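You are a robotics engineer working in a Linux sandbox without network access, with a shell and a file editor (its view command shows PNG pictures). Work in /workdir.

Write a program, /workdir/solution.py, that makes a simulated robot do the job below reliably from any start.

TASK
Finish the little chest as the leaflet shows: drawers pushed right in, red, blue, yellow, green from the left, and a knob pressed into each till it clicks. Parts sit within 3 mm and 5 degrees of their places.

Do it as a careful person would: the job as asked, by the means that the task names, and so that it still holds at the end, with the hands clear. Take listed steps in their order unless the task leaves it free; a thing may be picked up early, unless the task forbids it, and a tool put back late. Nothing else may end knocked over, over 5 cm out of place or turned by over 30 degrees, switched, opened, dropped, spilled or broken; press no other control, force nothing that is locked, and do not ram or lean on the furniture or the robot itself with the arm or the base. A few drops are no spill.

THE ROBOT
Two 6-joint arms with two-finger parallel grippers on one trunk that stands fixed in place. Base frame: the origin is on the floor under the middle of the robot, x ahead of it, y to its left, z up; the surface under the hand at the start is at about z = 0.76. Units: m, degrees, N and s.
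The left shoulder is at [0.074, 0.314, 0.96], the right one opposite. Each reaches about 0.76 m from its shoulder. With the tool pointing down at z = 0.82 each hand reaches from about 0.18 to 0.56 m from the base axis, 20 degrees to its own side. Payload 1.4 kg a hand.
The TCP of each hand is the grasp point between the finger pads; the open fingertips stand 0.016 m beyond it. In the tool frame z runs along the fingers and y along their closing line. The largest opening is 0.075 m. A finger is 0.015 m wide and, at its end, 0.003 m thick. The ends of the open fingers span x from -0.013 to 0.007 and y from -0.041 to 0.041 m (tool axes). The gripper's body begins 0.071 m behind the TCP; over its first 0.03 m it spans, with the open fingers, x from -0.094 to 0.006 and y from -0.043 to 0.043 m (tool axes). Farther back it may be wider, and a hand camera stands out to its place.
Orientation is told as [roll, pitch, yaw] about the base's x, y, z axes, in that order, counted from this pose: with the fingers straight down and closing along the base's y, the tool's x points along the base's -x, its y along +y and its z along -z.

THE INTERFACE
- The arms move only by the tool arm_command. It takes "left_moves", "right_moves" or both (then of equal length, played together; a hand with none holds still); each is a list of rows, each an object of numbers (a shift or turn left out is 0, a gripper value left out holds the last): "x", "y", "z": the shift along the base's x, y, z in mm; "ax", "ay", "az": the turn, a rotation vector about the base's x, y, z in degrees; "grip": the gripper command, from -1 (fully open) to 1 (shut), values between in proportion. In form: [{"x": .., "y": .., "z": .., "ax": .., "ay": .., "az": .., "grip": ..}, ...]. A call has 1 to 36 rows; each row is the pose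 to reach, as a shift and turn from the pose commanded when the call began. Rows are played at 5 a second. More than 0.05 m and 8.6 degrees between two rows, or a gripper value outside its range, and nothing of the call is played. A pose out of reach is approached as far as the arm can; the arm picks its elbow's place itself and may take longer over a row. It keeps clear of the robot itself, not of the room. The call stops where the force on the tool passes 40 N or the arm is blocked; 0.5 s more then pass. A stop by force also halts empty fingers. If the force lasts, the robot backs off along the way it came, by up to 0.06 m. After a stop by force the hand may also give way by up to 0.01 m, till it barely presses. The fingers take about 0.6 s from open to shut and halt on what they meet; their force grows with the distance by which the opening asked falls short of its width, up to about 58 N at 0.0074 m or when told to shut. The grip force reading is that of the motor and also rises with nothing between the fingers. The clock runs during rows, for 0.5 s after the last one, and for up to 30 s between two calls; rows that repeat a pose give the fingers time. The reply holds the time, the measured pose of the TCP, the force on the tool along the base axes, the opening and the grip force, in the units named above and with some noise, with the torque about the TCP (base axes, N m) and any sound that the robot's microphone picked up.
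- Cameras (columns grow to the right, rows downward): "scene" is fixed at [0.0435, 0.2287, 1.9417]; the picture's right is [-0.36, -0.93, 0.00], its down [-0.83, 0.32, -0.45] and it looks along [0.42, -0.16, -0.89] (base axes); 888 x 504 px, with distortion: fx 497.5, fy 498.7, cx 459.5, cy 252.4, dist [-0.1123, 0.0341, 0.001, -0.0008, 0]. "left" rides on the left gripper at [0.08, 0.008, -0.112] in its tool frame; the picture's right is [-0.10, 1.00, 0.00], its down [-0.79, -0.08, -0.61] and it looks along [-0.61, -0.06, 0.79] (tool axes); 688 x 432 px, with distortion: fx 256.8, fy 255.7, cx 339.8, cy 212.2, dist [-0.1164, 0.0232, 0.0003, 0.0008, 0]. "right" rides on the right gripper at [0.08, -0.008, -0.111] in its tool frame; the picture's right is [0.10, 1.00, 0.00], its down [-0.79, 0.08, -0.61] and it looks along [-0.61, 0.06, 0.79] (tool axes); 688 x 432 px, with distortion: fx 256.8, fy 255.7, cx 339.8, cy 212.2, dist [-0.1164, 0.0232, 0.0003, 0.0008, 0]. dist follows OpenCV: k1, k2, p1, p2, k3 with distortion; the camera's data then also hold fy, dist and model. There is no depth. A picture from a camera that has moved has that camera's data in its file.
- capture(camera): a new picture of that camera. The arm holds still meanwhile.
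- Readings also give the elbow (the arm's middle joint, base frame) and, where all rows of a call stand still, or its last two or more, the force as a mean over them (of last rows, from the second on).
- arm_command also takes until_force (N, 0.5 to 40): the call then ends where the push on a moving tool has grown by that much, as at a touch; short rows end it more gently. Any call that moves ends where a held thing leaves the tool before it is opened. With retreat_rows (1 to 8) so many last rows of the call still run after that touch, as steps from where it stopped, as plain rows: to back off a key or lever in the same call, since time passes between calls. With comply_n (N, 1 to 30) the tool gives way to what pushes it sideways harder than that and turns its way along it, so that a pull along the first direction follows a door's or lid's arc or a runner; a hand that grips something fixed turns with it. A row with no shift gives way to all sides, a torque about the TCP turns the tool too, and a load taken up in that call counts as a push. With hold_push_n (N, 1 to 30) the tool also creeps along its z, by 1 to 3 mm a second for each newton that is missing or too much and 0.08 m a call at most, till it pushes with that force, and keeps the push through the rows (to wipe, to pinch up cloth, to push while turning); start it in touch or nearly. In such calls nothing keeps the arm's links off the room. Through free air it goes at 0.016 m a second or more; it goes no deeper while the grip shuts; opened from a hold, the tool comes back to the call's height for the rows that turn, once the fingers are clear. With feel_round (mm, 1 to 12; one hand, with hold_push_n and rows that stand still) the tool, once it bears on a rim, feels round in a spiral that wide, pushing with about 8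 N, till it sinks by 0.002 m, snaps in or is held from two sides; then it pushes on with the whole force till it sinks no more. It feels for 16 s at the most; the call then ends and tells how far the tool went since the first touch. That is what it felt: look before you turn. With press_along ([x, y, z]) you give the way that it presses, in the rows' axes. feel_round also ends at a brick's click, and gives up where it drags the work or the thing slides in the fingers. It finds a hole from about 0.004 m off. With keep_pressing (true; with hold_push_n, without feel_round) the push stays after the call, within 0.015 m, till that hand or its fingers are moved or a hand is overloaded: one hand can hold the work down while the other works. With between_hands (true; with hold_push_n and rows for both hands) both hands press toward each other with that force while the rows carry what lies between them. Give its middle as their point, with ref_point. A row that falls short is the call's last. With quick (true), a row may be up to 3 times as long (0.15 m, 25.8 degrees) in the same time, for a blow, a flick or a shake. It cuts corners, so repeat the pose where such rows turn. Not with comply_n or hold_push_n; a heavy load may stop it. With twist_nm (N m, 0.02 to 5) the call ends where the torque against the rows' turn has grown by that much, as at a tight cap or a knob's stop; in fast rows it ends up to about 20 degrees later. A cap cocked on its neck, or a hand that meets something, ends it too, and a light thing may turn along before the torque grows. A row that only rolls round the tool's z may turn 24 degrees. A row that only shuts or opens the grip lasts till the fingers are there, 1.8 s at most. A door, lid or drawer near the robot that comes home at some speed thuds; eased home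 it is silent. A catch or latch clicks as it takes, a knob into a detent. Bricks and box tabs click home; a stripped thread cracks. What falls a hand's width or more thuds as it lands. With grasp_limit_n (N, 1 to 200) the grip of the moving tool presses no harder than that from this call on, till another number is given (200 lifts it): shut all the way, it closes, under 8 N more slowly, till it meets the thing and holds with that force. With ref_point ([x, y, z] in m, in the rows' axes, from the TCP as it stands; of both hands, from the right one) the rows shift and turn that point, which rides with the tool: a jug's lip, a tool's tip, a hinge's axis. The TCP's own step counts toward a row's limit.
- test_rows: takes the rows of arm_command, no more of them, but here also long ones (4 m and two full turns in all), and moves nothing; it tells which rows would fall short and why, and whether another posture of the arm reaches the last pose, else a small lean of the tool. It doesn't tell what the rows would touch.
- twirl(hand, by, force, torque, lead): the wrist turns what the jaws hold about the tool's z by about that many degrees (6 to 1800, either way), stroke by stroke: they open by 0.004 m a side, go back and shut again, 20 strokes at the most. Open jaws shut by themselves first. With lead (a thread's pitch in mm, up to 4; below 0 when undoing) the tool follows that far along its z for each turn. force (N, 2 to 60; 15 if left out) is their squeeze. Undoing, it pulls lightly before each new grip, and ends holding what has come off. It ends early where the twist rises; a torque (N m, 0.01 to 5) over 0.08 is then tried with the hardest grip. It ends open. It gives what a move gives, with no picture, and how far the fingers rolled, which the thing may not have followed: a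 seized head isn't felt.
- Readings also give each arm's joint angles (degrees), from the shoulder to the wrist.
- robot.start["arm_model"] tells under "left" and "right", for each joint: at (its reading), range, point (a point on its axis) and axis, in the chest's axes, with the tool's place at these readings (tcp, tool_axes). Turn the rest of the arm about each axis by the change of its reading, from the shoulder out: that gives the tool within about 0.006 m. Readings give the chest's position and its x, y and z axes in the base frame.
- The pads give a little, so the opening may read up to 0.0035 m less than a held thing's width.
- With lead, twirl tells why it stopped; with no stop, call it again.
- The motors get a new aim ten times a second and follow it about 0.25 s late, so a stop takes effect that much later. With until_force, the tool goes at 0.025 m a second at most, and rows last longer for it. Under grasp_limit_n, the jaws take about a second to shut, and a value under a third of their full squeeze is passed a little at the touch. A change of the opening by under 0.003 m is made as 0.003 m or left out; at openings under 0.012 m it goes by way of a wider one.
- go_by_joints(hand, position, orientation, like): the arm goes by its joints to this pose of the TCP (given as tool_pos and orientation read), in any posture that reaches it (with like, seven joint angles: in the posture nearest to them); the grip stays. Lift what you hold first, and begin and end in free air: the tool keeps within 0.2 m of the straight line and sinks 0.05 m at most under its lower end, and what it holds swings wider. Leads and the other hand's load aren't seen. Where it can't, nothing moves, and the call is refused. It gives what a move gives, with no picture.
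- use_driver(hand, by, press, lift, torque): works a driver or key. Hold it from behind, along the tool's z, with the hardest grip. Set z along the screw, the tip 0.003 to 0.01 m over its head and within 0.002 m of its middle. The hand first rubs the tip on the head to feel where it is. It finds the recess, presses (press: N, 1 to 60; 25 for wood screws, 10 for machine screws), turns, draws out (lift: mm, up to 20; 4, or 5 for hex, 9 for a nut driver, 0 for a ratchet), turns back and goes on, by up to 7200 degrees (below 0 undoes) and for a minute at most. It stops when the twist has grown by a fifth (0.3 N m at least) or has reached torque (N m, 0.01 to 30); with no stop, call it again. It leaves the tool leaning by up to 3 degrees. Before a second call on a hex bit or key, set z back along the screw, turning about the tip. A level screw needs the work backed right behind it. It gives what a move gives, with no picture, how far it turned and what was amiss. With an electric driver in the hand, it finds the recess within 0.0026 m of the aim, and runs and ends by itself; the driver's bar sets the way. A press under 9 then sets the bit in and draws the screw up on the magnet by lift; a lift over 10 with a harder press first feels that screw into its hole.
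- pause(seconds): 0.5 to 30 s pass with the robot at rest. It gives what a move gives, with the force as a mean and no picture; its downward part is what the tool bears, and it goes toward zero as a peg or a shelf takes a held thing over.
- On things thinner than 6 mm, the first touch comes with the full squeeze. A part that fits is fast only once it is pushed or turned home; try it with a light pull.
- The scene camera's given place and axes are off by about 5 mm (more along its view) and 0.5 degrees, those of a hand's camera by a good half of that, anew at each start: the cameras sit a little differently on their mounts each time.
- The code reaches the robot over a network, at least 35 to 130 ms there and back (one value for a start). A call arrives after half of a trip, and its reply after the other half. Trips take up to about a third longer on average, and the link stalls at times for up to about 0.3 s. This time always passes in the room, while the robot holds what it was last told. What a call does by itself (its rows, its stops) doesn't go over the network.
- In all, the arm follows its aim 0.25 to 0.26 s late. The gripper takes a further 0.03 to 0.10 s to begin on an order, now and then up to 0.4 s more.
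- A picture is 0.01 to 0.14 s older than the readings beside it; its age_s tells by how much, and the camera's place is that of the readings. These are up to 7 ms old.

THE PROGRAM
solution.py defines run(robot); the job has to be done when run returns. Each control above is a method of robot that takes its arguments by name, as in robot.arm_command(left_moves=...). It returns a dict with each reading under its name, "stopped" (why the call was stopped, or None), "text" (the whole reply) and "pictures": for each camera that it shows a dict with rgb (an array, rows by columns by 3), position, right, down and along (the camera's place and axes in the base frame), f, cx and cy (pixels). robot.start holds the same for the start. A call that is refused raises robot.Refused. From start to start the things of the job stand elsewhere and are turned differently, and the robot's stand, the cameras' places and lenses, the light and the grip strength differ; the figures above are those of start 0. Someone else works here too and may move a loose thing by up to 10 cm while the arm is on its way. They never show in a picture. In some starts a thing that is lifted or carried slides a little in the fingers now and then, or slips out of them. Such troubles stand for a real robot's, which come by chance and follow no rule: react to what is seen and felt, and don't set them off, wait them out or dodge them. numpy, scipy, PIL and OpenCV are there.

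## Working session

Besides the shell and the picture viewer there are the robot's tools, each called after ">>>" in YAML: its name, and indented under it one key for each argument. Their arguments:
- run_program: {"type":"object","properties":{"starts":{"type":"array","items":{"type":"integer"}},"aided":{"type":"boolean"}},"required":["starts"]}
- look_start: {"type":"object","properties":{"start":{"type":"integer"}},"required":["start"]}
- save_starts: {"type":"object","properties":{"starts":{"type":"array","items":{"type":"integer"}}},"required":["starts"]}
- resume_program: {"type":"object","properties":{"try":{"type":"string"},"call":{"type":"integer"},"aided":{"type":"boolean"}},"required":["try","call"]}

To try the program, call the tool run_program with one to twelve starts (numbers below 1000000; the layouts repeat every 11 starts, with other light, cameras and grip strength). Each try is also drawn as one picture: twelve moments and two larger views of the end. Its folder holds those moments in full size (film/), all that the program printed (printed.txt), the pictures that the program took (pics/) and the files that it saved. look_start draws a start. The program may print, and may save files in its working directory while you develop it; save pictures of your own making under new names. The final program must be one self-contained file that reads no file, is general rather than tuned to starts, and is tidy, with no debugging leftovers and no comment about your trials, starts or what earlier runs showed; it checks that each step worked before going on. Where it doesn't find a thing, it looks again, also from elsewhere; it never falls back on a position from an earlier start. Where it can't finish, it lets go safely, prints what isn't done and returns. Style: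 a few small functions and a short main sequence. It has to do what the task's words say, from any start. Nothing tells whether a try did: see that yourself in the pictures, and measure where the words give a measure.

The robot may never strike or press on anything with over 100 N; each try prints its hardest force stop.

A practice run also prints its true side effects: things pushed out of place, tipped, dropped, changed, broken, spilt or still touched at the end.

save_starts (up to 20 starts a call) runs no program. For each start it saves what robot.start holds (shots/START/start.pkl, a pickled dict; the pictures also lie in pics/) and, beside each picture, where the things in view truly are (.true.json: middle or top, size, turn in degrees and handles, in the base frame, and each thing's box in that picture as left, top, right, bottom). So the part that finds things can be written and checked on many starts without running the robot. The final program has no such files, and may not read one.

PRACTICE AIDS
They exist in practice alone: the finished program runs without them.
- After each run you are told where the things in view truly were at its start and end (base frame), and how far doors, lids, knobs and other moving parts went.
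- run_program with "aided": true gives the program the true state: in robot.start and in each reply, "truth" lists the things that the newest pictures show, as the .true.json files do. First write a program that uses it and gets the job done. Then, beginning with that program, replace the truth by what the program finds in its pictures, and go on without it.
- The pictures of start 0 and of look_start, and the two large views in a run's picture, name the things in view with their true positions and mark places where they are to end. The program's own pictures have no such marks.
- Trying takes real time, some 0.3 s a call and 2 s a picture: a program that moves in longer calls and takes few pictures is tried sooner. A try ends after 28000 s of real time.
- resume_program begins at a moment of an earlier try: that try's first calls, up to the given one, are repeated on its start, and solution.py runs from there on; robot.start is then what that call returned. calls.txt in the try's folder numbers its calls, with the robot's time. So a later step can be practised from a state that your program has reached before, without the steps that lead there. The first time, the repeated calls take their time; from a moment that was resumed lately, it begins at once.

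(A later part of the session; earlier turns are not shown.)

View /tmp/m48151.png

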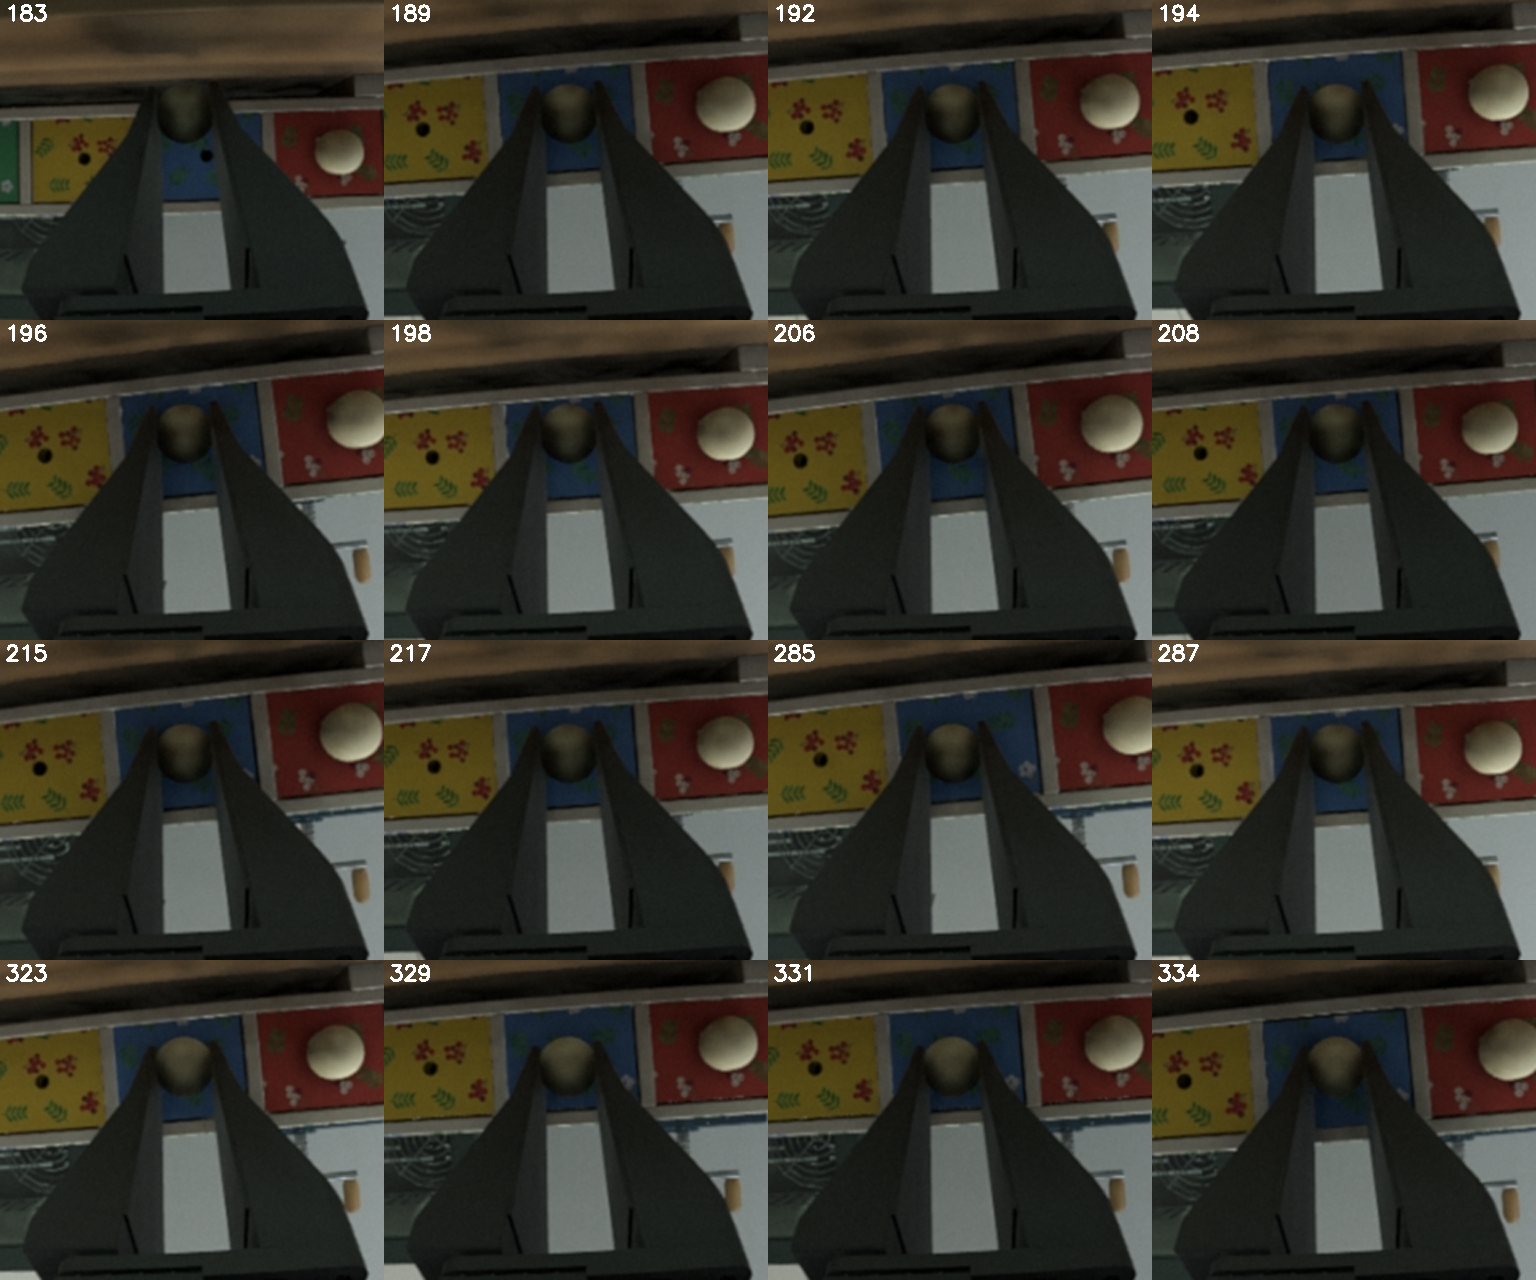

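>>> run_program:
  starts: [604011,604012,604013,604014,604015,604016,604017,604018,604019,604020,604021]

```text
start 604011: the program ran to its end; ended at 439 s after 239 calls; force stops 0; side effects: none; picture: runs/035_start604011/film.png
truly, at the start (base frame, m): red drawer middle [0.468, -0.22, 0.821], turned -90.0 degrees; blue drawer middle [0.468, -0.305, 0.821], turned -90.0 degrees; yellow drawer middle [0.468, 0.18, 0.821], turned -90.0 degrees; green drawer middle [0.468, 0.265, 0.821], turned -90.0 degrees; drawer knob middle [0.568, 0.255, 0.832], turned -90.0 degrees; drawer knob middle [0.568, 0.19, 0.832], turned -90.0 degrees; drawer knob middle [0.568, -0.23, 0.832], turned -90.0 degrees; drawer knob middle [0.568, -0.295, 0.832], turned -90.0 degrees; mixing cup middle [0.632, 0.358, 0.795], turned -90.0 degrees; paint cup middle [0.62, 0.45, 0.79], turned -90.0 degrees; drying box door middle [0.701, -0.226, 0.887], turned to 0.0 degrees (shut 0.0, open 110.0); chest work board middle [0.505, -0.02, 0.805], turned -90.0 degrees; drying box knob middle [0.694, -0.404, 0.84], turned to -35.0 degrees (shut -35.0, open 35.0); small chest middle [0.545, -0.02, 0.834], turned -90.0 degrees; glue bowl middle [0.62, 0.565, 0.78], turned -90.0 degrees; drying box plug middle [0.62, -0.598, 0.92], turned -180.0 degrees
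truly, at the end (base frame, m): red drawer middle [0.543, 0.072, 0.839], turned -90.0 degrees; blue drawer middle [0.543, 0.011, 0.839], turned -90.0 degrees; yellow drawer middle [0.543, -0.051, 0.839], turned -90.0 degrees; green drawer middle [0.543, -0.112, 0.839], turned -90.0 degrees; drawer knob middle [0.503, 0.011, 0.839], turned -90.0 degrees; drawer knob middle [0.503, 0.072, 0.839], turned -90.0 degrees; drawer knob middle [0.503, -0.112, 0.839], turned -90.0 degrees; drawer knob middle [0.503, -0.051, 0.839], turned -90.0 degrees; drying box plug middle [0.62, -0.598, 0.92], turned -180.0 degrees; paint cup middle [0.62, 0.45, 0.79], turned -90.0 degrees; mixing cup middle [0.632, 0.358, 0.795], turned -90.0 degrees; drying box knob middle [0.694, -0.404, 0.84], turned to -35.0 degrees (shut -35.0, open 35.0); drying box cord middle [0.672, -0.54, 0.791]; glue bowl middle [0.62, 0.565, 0.78], turned -90.0 degrees; drying box door middle [0.701, -0.226, 0.887], turned to 0.0 degrees (shut 0.0, open 110.0); bead jar lid middle [0.77, 0.46, 0.847], turned -90.0 degrees
truly, parts that move: drying box door turns from 0 (shut) to 110 (open) degrees: 0 at the start, 0 to 0 on the way, 0 at the end; drying box knob turns from -35 (shut) to 35 (open) degrees: -35 at the start, -35 to -35 on the way, -35 at the end
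Trouble: the blue drawer is not where it was
The chest is finished.

start 604012: the program ran to its end; ended at 406 s after 222 calls; force stops 0; side effects: none; picture: runs/035_start604012/film.png
truly, at the start (base frame, m): red drawer middle [0.418, -0.12, 0.821], turned -90.0 degrees; blue drawer middle [0.418, -0.205, 0.821], turned -90.0 degrees; yellow drawer middle [0.418, 0.28, 0.821], turned -90.0 degrees; green drawer middle [0.418, 0.365, 0.821], turned -90.0 degrees; drawer knob middle [0.518, 0.355, 0.832], turned -90.0 degrees; drawer knob middle [0.518, 0.29, 0.832], turned -90.0 degrees; drawer knob middle [0.518, -0.13, 0.832], turned -90.0 degrees; drawer knob middle [0.518, -0.195, 0.832], turned -90.0 degrees; drying box knob middle [0.644, -0.304, 0.84], turned to -35.0 degrees (shut -35.0, open 35.0); drying box plug middle [0.57, -0.498, 0.92], turned -180.0 degrees; drying box cord middle [0.622, -0.44, 0.791]; paint cup middle [0.57, 0.55, 0.79], turned -90.0 degrees; drying box door middle [0.651, -0.126, 0.887], turned to 0.0 degrees (shut 0.0, open 110.0); 34 mm flat brush middle [0.328, 0.852, 0.774], turned -155.0 degrees; glue bowl middle [0.57, 0.665, 0.78], turned -90.0 degrees; mixing cup middle [0.582, 0.458, 0.795], turned -90.0 degrees
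truly, at the end (base frame, m): red drawer middle [0.493, 0.171, 0.839], turned -90.0 degrees; blue drawer middle [0.493, 0.11, 0.839], turned -90.0 degrees; yellow drawer middle [0.493, 0.05, 0.839], turned -90.0 degrees; green drawer middle [0.493, -0.011, 0.839], turned -90.0 degrees; drawer knob middle [0.453, 0.11, 0.839], turned -90.0 degrees; drawer knob middle [0.453, 0.171, 0.839], turned -90.0 degrees; drawer knob middle [0.453, -0.011, 0.839], turned -90.0 degrees; drawer knob middle [0.453, 0.05, 0.839], turned -90.0 degrees; drying box plug middle [0.57, -0.498, 0.92], turned -180.0 degrees; paint cup middle [0.57, 0.55, 0.79], turned -90.0 degrees; mixing cup middle [0.582, 0.458, 0.795], turned -90.0 degrees; glue bowl middle [0.57, 0.665, 0.78], turned -90.0 degrees; drying box knob middle [0.644, -0.304, 0.84], turned to -35.0 degrees (shut -35.0, open 35.0); drying box cord middle [0.622, -0.44, 0.791]; bead jar lid middle [0.72, 0.56, 0.847], turned -90.0 degrees; 34 mm flat brush middle [0.328, 0.852, 0.774], turned -155.0 degrees
truly, parts that move: drying box knob turns from -35 (shut) to 35 (open) degrees: -35 at the start, -35 to -35 on the way, -35 at the end; drying box door turns from 0 (shut) to 110 (open) degrees: 0 at the start, 0 to 0 on the way, 0 at the end
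The chest is finished.

start 604013: the program ran to its end; ended at 464 s after 239 calls; force stops 0; side effects: none; picture: runs/035_start604013/film.png
truly, at the start (base frame, m): red drawer middle [0.418, -0.27, 0.821], turned -90.0 degrees; blue drawer middle [0.418, -0.355, 0.821], turned -90.0 degrees; yellow drawer middle [0.418, 0.13, 0.821], turned -90.0 degrees; green drawer middle [0.418, 0.215, 0.821], turned -90.0 degrees; drawer knob middle [0.518, 0.205, 0.832], turned -90.0 degrees; drawer knob middle [0.518, 0.14, 0.832], turned -90.0 degrees; drawer knob middle [0.518, -0.28, 0.832], turned -90.0 degrees; drawer knob middle [0.518, -0.345, 0.832], turned -90.0 degrees; mixing cup middle [0.582, 0.308, 0.795], turned -90.0 degrees; paint cup middle [0.57, 0.4, 0.79], turned -90.0 degrees; drying box plug middle [0.57, -0.648, 0.92], turned -180.0 degrees; glue bowl middle [0.57, 0.515, 0.78], turned -90.0 degrees; bead bowl middle [0.7, 0.29, 0.783], turned -90.0 degrees; drying box cord middle [0.622, -0.59, 0.791]; bead jar lid middle [0.72, 0.41, 0.847], turned -90.0 degrees; bead jar middle [0.72, 0.41, 0.805], turned -90.0 degrees
truly, at the end (base frame, m): red drawer middle [0.493, 0.022, 0.839], turned -90.0 degrees; blue drawer middle [0.493, -0.04, 0.839], turned -90.0 degrees; yellow drawer middle [0.493, -0.101, 0.839], turned -90.0 degrees; green drawer middle [0.493, -0.162, 0.839], turned -90.0 degrees; drawer knob middle [0.453, -0.04, 0.839], turned -90.0 degrees; drawer knob middle [0.453, 0.022, 0.839], turned -90.0 degrees; drawer knob middle [0.453, -0.162, 0.839], turned -90.0 degrees; drawer knob middle [0.453, -0.101, 0.839], turned -90.0 degrees; drying box plug middle [0.57, -0.648, 0.92], turned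 -180.0 degrees; paint cup middle [0.57, 0.4, 0.79], turned -90.0 degrees; mixing cup middle [0.582, 0.308, 0.795], turned -90.0 degrees; glue bowl middle [0.57, 0.515, 0.78], turned -90.0 degrees; drying box knob middle [0.644, -0.454, 0.84], turned to -35.0 degrees (shut -35.0, open 35.0); drying box cord middle [0.622, -0.59, 0.791]; bead jar lid middle [0.72, 0.41, 0.847], turned -90.0 degrees; drying box door middle [0.651, -0.276, 0.887], turned to 0.0 degrees (shut 0.0, open 110.0)
truly, parts that move: drying box knob turns from -35 (shut) to 35 (open) degrees: -35 at the start, -35 to -35 on the way, -35 at the end; drying box door turns from 0 (shut) to 110 (open) degrees: 0 at the start, 0 to 0 on the way, 0 at the end
The chest is finished.

start 604014: the program ran to its end; ended at 398 s after 224 calls; force stops 0; side effects: none; picture: runs/035_start604014/film.png
truly, at the start (base frame, m): red drawer middle [0.418, -0.32, 0.821], turned -90.0 degrees; blue drawer middle [0.418, -0.405, 0.821], turned -90.0 degrees; yellow drawer middle [0.418, 0.08, 0.821], turned -90.0 degrees; green drawer middle [0.418, 0.165, 0.821], turned -90.0 degrees; drawer knob middle [0.518, 0.155, 0.832], turned -90.0 degrees; drawer knob middle [0.518, 0.09, 0.832], turned -90.0 degrees; drawer knob middle [0.518, -0.33, 0.832], turned -90.0 degrees; drawer knob middle [0.518, -0.395, 0.832], turned -90.0 degrees; paint cup middle [0.57, 0.35, 0.79], turned -90.0 degrees; chest work board middle [0.455, -0.12, 0.805], turned -90.0 degrees; small chest middle [0.495, -0.12, 0.834], turned -90.0 degrees; mixing cup middle [0.582, 0.258, 0.795], turned -90.0 degrees; drying box door middle [0.651, -0.326, 0.887], turned to 0.0 degrees (shut 0.0, open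 110.0); glue bowl middle [0.57, 0.465, 0.78], turned -90.0 degrees; drying box knob middle [0.644, -0.504, 0.84], turned to -35.0 degrees (shut -35.0, open 35.0); bead bowl middle [0.7, 0.24, 0.783], turned -90.0 degrees
truly, at the end (base frame, m): red drawer middle [0.493, -0.029, 0.839], turned -90.0 degrees; blue drawer middle [0.493, -0.09, 0.839], turned -90.0 degrees; yellow drawer middle [0.493, -0.151, 0.839], turned -90.0 degrees; green drawer middle [0.493, -0.212, 0.839], turned -90.0 degrees; drawer knob middle [0.453, -0.09, 0.839], turned -90.0 degrees; drawer knob middle [0.453, -0.029, 0.839], turned -90.0 degrees; drawer knob middle [0.453, -0.212, 0.839], turned -90.0 degrees; drawer knob middle [0.453, -0.151, 0.839], turned -90.0 degrees; drying box plug middle [0.57, -0.698, 0.92], turned -180.0 degrees; paint cup middle [0.57, 0.35, 0.79], turned -90.0 degrees; mixing cup middle [0.582, 0.258, 0.795], turned -90.0 degrees; glue bowl middle [0.57, 0.465, 0.78], turned -90.0 degrees; drying box knob middle [0.644, -0.504, 0.84], turned to -35.0 degrees (shut -35.0, open 35.0); drying box cord middle [0.622, -0.64, 0.791]; 34 mm flat brush middle [0.328, 0.652, 0.774], turned -155.0 degrees; bead jar lid middle [0.72, 0.36, 0.847], turned -90.0 degrees
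truly, parts that move: drying box door turns from 0 (shut) to 110 (open) degrees: 0 at the start, 0 to 0 on the way, 0 at the end; drying box knob turns from -35 (shut) to 35 (open) degrees: -35 at the start, -35 to -35 on the way, -35 at the end
Trouble: the blue drawer is not where it was
The chest is finished.

start 604015: the program ran to its end; ended at 471 s after 275 calls; force stops 0; side effects: none; picture: runs/035_start604015/film.png
truly, at the start (base frame, m): red drawer middle [0.468, -0.32, 0.821], turned -90.0 degrees; blue drawer middle [0.468, -0.405, 0.821], turned -90.0 degrees; yellow drawer middle [0.468, 0.08, 0.821], turned -90.0 degrees; green drawer middle [0.468, 0.165, 0.821], turned -90.0 degrees; drawer knob middle [0.568, 0.155, 0.832], turned -90.0 degrees; drawer knob middle [0.568, 0.09, 0.832], turned -90.0 degrees; drawer knob middle [0.568, -0.33, 0.832], turned -90.0 degrees; drawer knob middle [0.568, -0.395, 0.832], turned -90.0 degrees; paint cup middle [0.62, 0.35, 0.79], turned -90.0 degrees; mixing cup middle [0.632, 0.258, 0.795], turned -90.0 degrees; glue bowl middle [0.62, 0.465, 0.78], turned -90.0 degrees; drying box plug middle [0.62, -0.698, 0.92], turned -180.0 degrees; bead bowl middle [0.75, 0.24, 0.783], turned -90.0 degrees; 34 mm flat brush middle [0.378, 0.652, 0.774], turned -155.0 degrees; bead jar lid middle [0.77, 0.36, 0.847], turned -90.0 degrees; bead jar middle [0.77, 0.36, 0.805], turned -90.0 degrees
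truly, at the end (base frame, m): red drawer middle [0.543, -0.029, 0.839], turned -90.0 degrees; blue drawer middle [0.543, -0.09, 0.839], turned -90.0 degrees; yellow drawer middle [0.543, -0.151, 0.839], turned -90.0 degrees; green drawer middle [0.543, -0.212, 0.839], turned -90.0 degrees; drawer knob middle [0.503, -0.09, 0.839], turned -90.0 degrees; drawer knob middle [0.503, -0.029, 0.839], turned -90.0 degrees; drawer knob middle [0.503, -0.212, 0.839], turned -90.0 degrees; drawer knob middle [0.503, -0.151, 0.839], turned -90.0 degrees; drying box plug middle [0.62, -0.698, 0.92], turned -180.0 degrees; paint cup middle [0.62, 0.35, 0.79], turned -90.0 degrees; mixing cup middle [0.632, 0.258, 0.795], turned -90.0 degrees; glue bowl middle [0.62, 0.465, 0.78], turned -90.0 degrees; drying box knob middle [0.694, -0.504, 0.84], turned to -35.0 degrees (shut -35.0, open 35.0); drying box cord middle [0.672, -0.64, 0.791]; bead jar lid middle [0.77, 0.36, 0.847], turned -90.0 degrees; 34 mm flat brush middle [0.378, 0.652, 0.774], turned -155.0 degrees
truly, parts that move: drying box knob turns from -35 (shut) to 35 (open) degrees: -35 at the start, -35 to -35 on the way, -35 at the end; drying box door turns from 0 (shut) to 110 (open) degrees: 0 at the start, 0 to 0 on the way, 0 at the end
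Trouble: the yellow drawer is not where it was
The chest is finished.

start 604016: the program ran to its end; ended at 439 s after 224 calls; force stops 0; side effects: none; picture: runs/035_start604016/film.png
truly, at the start (base frame, m): red drawer middle [0.468, -0.22, 0.821], turned -90.0 degrees; blue drawer middle [0.468, -0.305, 0.821], turned -90.0 degrees; yellow drawer middle [0.468, 0.18, 0.821], turned -90.0 degrees; green drawer middle [0.468, 0.265, 0.821], turned -90.0 degrees; drawer knob middle [0.568, 0.255, 0.832], turned -90.0 degrees; drawer knob middle [0.568, 0.19, 0.832], turned -90.0 degrees; drawer knob middle [0.568, -0.23, 0.832], turned -90.0 degrees; drawer knob middle [0.568, -0.295, 0.832], turned -90.0 degrees; mixing cup middle [0.632, 0.358, 0.795], turned -90.0 degrees; drying box door middle [0.701, -0.226, 0.887], turned to 0.0 degrees (shut 0.0, open 110.0); drying box knob middle [0.694, -0.404, 0.84], turned to -35.0 degrees (shut -35.0, open 35.0); chest work board middle [0.505, -0.02, 0.805], turned -90.0 degrees; small chest middle [0.545, -0.02, 0.834], turned -90.0 degrees; glue bowl middle [0.62, 0.565, 0.78], turned -90.0 degrees; drying box plug middle [0.62, -0.598, 0.92], turned -180.0 degrees; bead bowl middle [0.75, 0.34, 0.783], turned -90.0 degrees
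truly, at the end (base frame, m): red drawer middle [0.543, 0.071, 0.839], turned -90.0 degrees; blue drawer middle [0.543, 0.01, 0.839], turned -90.0 degrees; yellow drawer middle [0.543, -0.051, 0.839], turned -90.0 degrees; green drawer middle [0.543, -0.112, 0.839], turned -90.0 degrees; drawer knob middle [0.503, 0.01, 0.839], turned -90.0 degrees; drawer knob middle [0.503, 0.071, 0.839], turned -90.0 degrees; drawer knob middle [0.503, -0.112, 0.839], turned -90.0 degrees; drawer knob middle [0.503, -0.051, 0.839], turned -90.0 degrees; drying box plug middle [0.62, -0.598, 0.92], turned -180.0 degrees; paint cup middle [0.62, 0.45, 0.79], turned -90.0 degrees; mixing cup middle [0.632, 0.358, 0.795], turned -90.0 degrees; glue bowl middle [0.62, 0.565, 0.78], turned -90.0 degrees; drying box knob middle [0.694, -0.404, 0.84], turned to -35.0 degrees (shut -35.0, open 35.0); drying box cord middle [0.672, -0.54, 0.791]; bead jar lid middle [0.77, 0.46, 0.847], turned -90.0 degrees; drying box door middle [0.701, -0.226, 0.887], turned to 0.0 degrees (shut 0.0, open 110.0)
truly, parts that move: drying box door turns from 0 (shut) to 110 (open) degrees: 0 at the start, 0 to 0 on the way, 0 at the end; drying box knob turns from -35 (shut) to 35 (open) degrees: -35 at the start, -35 to -35 on the way, -35 at the end
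Trouble: the blue drawer is not where it was
The chest is finished.

start 604017: the program ran to its end; ended at 423 s after 219 calls; force stops 0; side effects: none; picture: runs/035_start604017/film.png
truly, at the start (base frame, m): red drawer middle [0.418, -0.22, 0.821], turned -90.0 degrees; blue drawer middle [0.418, -0.305, 0.821], turned -90.0 degrees; yellow drawer middle [0.418, 0.18, 0.821], turned -90.0 degrees; green drawer middle [0.418, 0.265, 0.821], turned -90.0 degrees; drawer knob middle [0.518, 0.255, 0.832], turned -90.0 degrees; drawer knob middle [0.518, 0.19, 0.832], turned -90.0 degrees; drawer knob middle [0.518, -0.23, 0.832], turned -90.0 degrees; drawer knob middle [0.518, -0.295, 0.832], turned -90.0 degrees; mixing cup middle [0.582, 0.358, 0.795], turned -90.0 degrees; paint cup middle [0.57, 0.45, 0.79], turned -90.0 degrees; drying box door middle [0.651, -0.226, 0.887], turned to 0.0 degrees (shut 0.0, open 110.0); drying box knob middle [0.644, -0.404, 0.84], turned to -35.0 degrees (shut -35.0, open 35.0); chest work board middle [0.455, -0.02, 0.805], turned -90.0 degrees; small chest middle [0.495, -0.02, 0.834], turned -90.0 degrees; bead bowl middle [0.7, 0.34, 0.783], turned -90.0 degrees; glue bowl middle [0.57, 0.565, 0.78], turned -90.0 degrees
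truly, at the end (base frame, m): red drawer middle [0.493, 0.072, 0.839], turned -90.0 degrees; blue drawer middle [0.493, 0.01, 0.839], turned -90.0 degrees; yellow drawer middle [0.493, -0.051, 0.839], turned -90.0 degrees; green drawer middle [0.493, -0.112, 0.839], turned -90.0 degrees; drawer knob middle [0.453, 0.01, 0.839], turned -90.0 degrees; drawer knob middle [0.453, 0.072, 0.839], turned -90.0 degrees; drawer knob middle [0.453, -0.112, 0.839], turned -90.0 degrees; drawer knob middle [0.453, -0.051, 0.839], turned -90.0 degrees; drying box plug middle [0.57, -0.598, 0.92], turned -180.0 degrees; paint cup middle [0.57, 0.45, 0.79], turned -90.0 degrees; mixing cup middle [0.582, 0.358, 0.795], turned -90.0 degrees; glue bowl middle [0.57, 0.565, 0.78], turned -90.0 degrees; drying box knob middle [0.644, -0.404, 0.84], turned to -35.0 degrees (shut -35.0, open 35.0); drying box cord middle [0.622, -0.54, 0.791]; bead jar lid middle [0.72, 0.46, 0.847], turned -90.0 degrees; 34 mm flat brush middle [0.328, 0.752, 0.774], turned -155.0 degrees
truly, parts that move: drying box door turns from 0 (shut) to 110 (open) degrees: 0 at the start, 0 to 0 on the way, 0 at the end; drying box knob turns from -35 (shut) to 35 (open) degrees: -35 at the start, -35 to -35 on the way, -35 at the end
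Trouble: the red drawer is not where it was
The chest is finished.

start 604018: the program ran to its end; ended at 446 s after 235 calls; force stops 0; side effects: none; picture: runs/035_start604018/film.png
truly, at the start (base frame, m): red drawer middle [0.418, -0.17, 0.821], turned -90.0 degrees; blue drawer middle [0.418, -0.255, 0.821], turned -90.0 degrees; yellow drawer middle [0.418, 0.23, 0.821], turned -90.0 degrees; green drawer middle [0.418, 0.315, 0.821], turned -90.0 degrees; drawer knob middle [0.518, 0.305, 0.832], turned -90.0 degrees; drawer knob middle [0.518, 0.24, 0.832], turned -90.0 degrees; drawer knob middle [0.518, -0.18, 0.832], turned -90.0 degrees; drawer knob middle [0.518, -0.245, 0.832], turned -90.0 degrees; mixing cup middle [0.582, 0.408, 0.795], turned -90.0 degrees; drying box knob middle [0.644, -0.354, 0.84], turned to -35.0 degrees (shut -35.0, open 35.0); paint cup middle [0.57, 0.5, 0.79], turned -90.0 degrees; drying box door middle [0.651, -0.176, 0.887], turned to 0.0 degrees (shut 0.0, open 110.0); chest work board middle [0.455, 0.03, 0.805], turned -90.0 degrees; small chest middle [0.495, 0.03, 0.834], turned -90.0 degrees; drying box plug middle [0.57, -0.548, 0.92], turned -180.0 degrees; drying box cord middle [0.622, -0.49, 0.791]
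truly, at the end (base frame, m): red drawer middle [0.493, 0.122, 0.839], turned -90.0 degrees; blue drawer middle [0.493, 0.061, 0.839], turned -90.0 degrees; yellow drawer middle [0.493, 0.0, 0.839], turned -90.0 degrees; green drawer middle [0.493, -0.062, 0.839], turned -90.0 degrees; drawer knob middle [0.453, 0.061, 0.839], turned -90.0 degrees; drawer knob middle [0.453, 0.122, 0.839], turned -90.0 degrees; drawer knob middle [0.453, -0.062, 0.839], turned -90.0 degrees; drawer knob middle [0.453, 0.0, 0.839], turned -90.0 degrees; drying box plug middle [0.57, -0.548, 0.92], turned -180.0 degrees; paint cup middle [0.57, 0.5, 0.79], turned -90.0 degrees; mixing cup middle [0.582, 0.408, 0.795], turned -90.0 degrees; drying box cord middle [0.622, -0.49, 0.791]; glue bowl middle [0.57, 0.615, 0.78], turned -90.0 degrees; drying box knob middle [0.644, -0.354, 0.84], turned to -35.0 degrees (shut -35.0, open 35.0); bead jar lid middle [0.72, 0.51, 0.847], turned -90.0 degrees; 34 mm flat brush middle [0.328, 0.802, 0.774], turned -155.0 degrees
truly, parts that move: drying box knob turns from -35 (shut) to 35 (open) degrees: -35 at the start, -35 to -35 on the way, -35 at the end; drying box door turns from 0 (shut) to 110 (open) degrees: 0 at the start, 0 to 0 on the way, 0 at the end
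Trouble: the green drawer is not where it was
The chest is finished.

start 604019: the program ran to its end; ended at 459 s after 249 calls; force stops 0; side effects: none; picture: runs/035_start604019/film.png
truly, at the start (base frame, m): red drawer middle [0.418, -0.22, 0.821], turned -90.0 degrees; blue drawer middle [0.418, -0.305, 0.821], turned -90.0 degrees; yellow drawer middle [0.418, 0.18, 0.821], turned -90.0 degrees; green drawer middle [0.418, 0.265, 0.821], turned -90.0 degrees; drawer knob middle [0.518, 0.255, 0.832], turned -90.0 degrees; drawer knob middle [0.518, 0.19, 0.832], turned -90.0 degrees; drawer knob middle [0.518, -0.23, 0.832], turned -90.0 degrees; drawer knob middle [0.518, -0.295, 0.832], turned -90.0 degrees; mixing cup middle [0.582, 0.358, 0.795], turned -90.0 degrees; paint cup middle [0.57, 0.45, 0.79], turned -90.0 degrees; drying box door middle [0.651, -0.226, 0.887], turned to 0.0 degrees (shut 0.0, open 110.0); drying box knob middle [0.644, -0.404, 0.84], turned to -35.0 degrees (shut -35.0, open 35.0); chest work board middle [0.455, -0.02, 0.805], turned -90.0 degrees; small chest middle [0.495, -0.02, 0.834], turned -90.0 degrees; bead bowl middle [0.7, 0.34, 0.783], turned -90.0 degrees; glue bowl middle [0.57, 0.565, 0.78], turned -90.0 degrees
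truly, at the end (base frame, m): red drawer middle [0.493, 0.071, 0.839], turned -90.0 degrees; blue drawer middle [0.493, 0.011, 0.839], turned -90.0 degrees; yellow drawer middle [0.493, -0.05, 0.839], turned -90.0 degrees; green drawer middle [0.493, -0.112, 0.839], turned -90.0 degrees; drawer knob middle [0.453, 0.011, 0.839], turned -90.0 degrees; drawer knob middle [0.453, 0.071, 0.839], turned -90.0 degrees; drawer knob middle [0.453, -0.112, 0.839], turned -90.0 degrees; drawer knob middle [0.453, -0.05, 0.839], turned -90.0 degrees; drying box plug middle [0.57, -0.598, 0.92], turned -180.0 degrees; paint cup middle [0.57, 0.45, 0.79], turned -90.0 degrees; mixing cup middle [0.582, 0.358, 0.795], turned -90.0 degrees; glue bowl middle [0.57, 0.565, 0.78], turned -90.0 degrees; drying box cord middle [0.622, -0.54, 0.791]; drying box knob middle [0.644, -0.404, 0.84], turned to -35.0 degrees (shut -35.0, open 35.0); bead jar lid middle [0.72, 0.46, 0.847], turned -90.0 degrees; 34 mm flat brush middle [0.328, 0.752, 0.774], turned -155.0 degrees
truly, parts that move: drying box door turns from 0 (shut) to 110 (open) degrees: 0 at the start, 0 to 0 on the way, 0 at the end; drying box knob turns from -35 (shut) to 35 (open) degrees: -35 at the start, -35 to -35 on the way, -35 at the end
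Trouble: the blue drawer is not where it was
The chest is finished.

start 604020: the program ran to its end; ended at 440 s after 223 calls; force stops 0; side effects: none; picture: runs/035_start604020/film.png
truly, at the start (base frame, m): red drawer middle [0.418, -0.22, 0.821], turned -90.0 degrees; blue drawer middle [0.418, -0.305, 0.821], turned -90.0 degrees; yellow drawer middle [0.418, 0.18, 0.821], turned -90.0 degrees; green drawer middle [0.418, 0.265, 0.821], turned -90.0 degrees; drawer knob middle [0.518, 0.255, 0.832], turned -90.0 degrees; drawer knob middle [0.518, 0.19, 0.832], turned -90.0 degrees; drawer knob middle [0.518, -0.23, 0.832], turned -90.0 degrees; drawer knob middle [0.518, -0.295, 0.832], turned -90.0 degrees; mixing cup middle [0.582, 0.358, 0.795], turned -90.0 degrees; paint cup middle [0.57, 0.45, 0.79], turned -90.0 degrees; drying box door middle [0.651, -0.226, 0.887], turned to 0.0 degrees (shut 0.0, open 110.0); drying box knob middle [0.644, -0.404, 0.84], turned to -35.0 degrees (shut -35.0, open 35.0); chest work board middle [0.455, -0.02, 0.805], turned -90.0 degrees; small chest middle [0.495, -0.02, 0.834], turned -90.0 degrees; bead bowl middle [0.7, 0.34, 0.783], turned -90.0 degrees; glue bowl middle [0.57, 0.565, 0.78], turned -90.0 degrees
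truly, at the end (base frame, m): red drawer middle [0.493, 0.072, 0.839], turned -90.0 degrees; blue drawer middle [0.493, 0.011, 0.839], turned -90.0 degrees; yellow drawer middle [0.493, -0.05, 0.839], turned -90.0 degrees; green drawer middle [0.493, -0.111, 0.839], turned -90.0 degrees; drawer knob middle [0.453, 0.011, 0.839], turned -90.0 degrees; drawer knob middle [0.453, 0.072, 0.839], turned -90.0 degrees; drawer knob middle [0.453, -0.111, 0.839], turned -90.0 degrees; drawer knob middle [0.453, -0.05, 0.839], turned -90.0 degrees; drying box plug middle [0.57, -0.598, 0.92], turned -180.0 degrees; paint cup middle [0.57, 0.45, 0.79], turned -90.0 degrees; mixing cup middle [0.582, 0.358, 0.795], turned -90.0 degrees; glue bowl middle [0.57, 0.565, 0.78], turned -90.0 degrees; drying box knob middle [0.644, -0.404, 0.84], turned to -35.0 degrees (shut -35.0, open 35.0); drying box cord middle [0.622, -0.54, 0.791]; bead jar lid middle [0.72, 0.46, 0.847], turned -90.0 degrees; 34 mm flat brush middle [0.328, 0.752, 0.774], turned -155.0 degrees
truly, parts that move: drying box door turns from 0 (shut) to 110 (open) degrees: 0 at the start, 0 to 0 on the way, 0 at the end; drying box knob turns from -35 (shut) to 35 (open) degrees: -35 at the start, -35 to -35 on the way, -35 at the end
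The chest is finished.

start 604021: the program ran to its end; ended at 420 s after 226 calls; force stops 0; side effects: none; picture: runs/035_start604021/film.png
truly, at the start (base frame, m): red drawer middle [0.418, -0.12, 0.821], turned -90.0 degrees; blue drawer middle [0.418, -0.205, 0.821], turned -90.0 degrees; yellow drawer middle [0.418, 0.28, 0.821], turned -90.0 degrees; green drawer middle [0.418, 0.365, 0.821], turned -90.0 degrees; drawer knob middle [0.518, 0.355, 0.832], turned -90.0 degrees; drawer knob middle [0.518, 0.29, 0.832], turned -90.0 degrees; drawer knob middle [0.518, -0.13, 0.832], turned -90.0 degrees; drawer knob middle [0.518, -0.195, 0.832], turned -90.0 degrees; drying box knob middle [0.644, -0.304, 0.84], turned to -35.0 degrees (shut -35.0, open 35.0); drying box plug middle [0.57, -0.498, 0.92], turned -180.0 degrees; drying box cord middle [0.622, -0.44, 0.791]; paint cup middle [0.57, 0.55, 0.79], turned -90.0 degrees; 34 mm flat brush middle [0.328, 0.852, 0.774], turned -155.0 degrees; drying box door middle [0.651, -0.126, 0.887], turned to 0.0 degrees (shut 0.0, open 110.0); glue bowl middle [0.57, 0.665, 0.78], turned -90.0 degrees; mixing cup middle [0.582, 0.458, 0.795], turned -90.0 degrees
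truly, at the end (base frame, m): red drawer middle [0.493, 0.172, 0.839], turned -90.0 degrees; blue drawer middle [0.493, 0.11, 0.839], turned -90.0 degrees; yellow drawer middle [0.493, 0.05, 0.839], turned -90.0 degrees; green drawer middle [0.493, -0.012, 0.839], turned -90.0 degrees; drawer knob middle [0.453, 0.11, 0.839], turned -90.0 degrees; drawer knob middle [0.453, 0.172, 0.839], turned -90.0 degrees; drawer knob middle [0.453, -0.012, 0.839], turned -90.0 degrees; drawer knob middle [0.453, 0.05, 0.839], turned -90.0 degrees; drying box plug middle [0.57, -0.498, 0.92], turned -180.0 degrees; paint cup middle [0.57, 0.55, 0.79], turned -90.0 degrees; mixing cup middle [0.582, 0.458, 0.795], turned -90.0 degrees; glue bowl middle [0.57, 0.665, 0.78], turned -90.0 degrees; drying box knob middle [0.644, -0.304, 0.84], turned to -35.0 degrees (shut -35.0, open 35.0); drying box cord middle [0.622, -0.44, 0.791]; bead jar lid middle [0.72, 0.56, 0.847], turned -90.0 degrees; drying box door middle [0.651, -0.126, 0.887], turned to 0.0 degrees (shut 0.0, open 110.0)
truly, parts that move: drying box knob turns from -35 (shut) to 35 (open) degrees: -35 at the start, -35 to -35 on the way, -35 at the end; drying box door turns from 0 (shut) to 110 (open) degrees: 0 at the start, 0 to 0 on the way, 0 at the end
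The chest is finished.
```

View /workdir/runs/035_start604015/film.png

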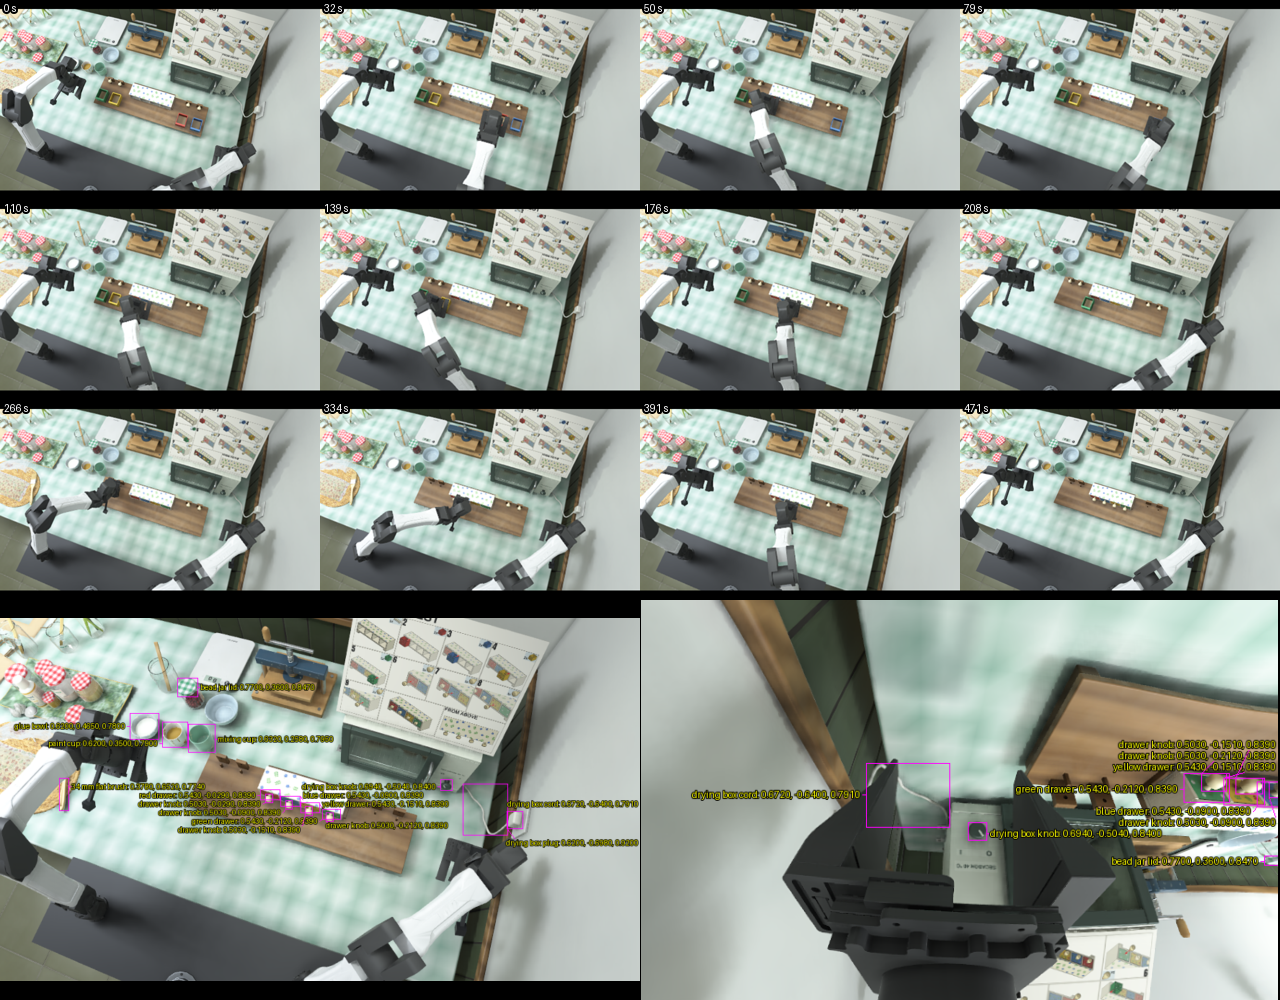

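```bash
cd /workdir; md5sum solution.py runs/035_start604021/solution.py; echo "re-found:"; grep -l "not where it was" runs/03[345]_*/printed.txt | wc -l; echo "other troubles:"; grep -H Trouble runs/03[345]_*/printed.txt | grep -v "not where it was"; echo "finished:"; grep -l "The chest is finished" runs/03[345]_*/printed.txt | wc -l
```

```text
58fb96929bb82bf368c537c6b063e53c  solution.py
58fb96929bb82bf368c537c6b063e53c  runs/035_start604021/solution.py
re-found:
14
other troubles:
runs/034_start48151/printed.txt:Trouble: the knob does not find the blue drawer's hole
finished:
33
```

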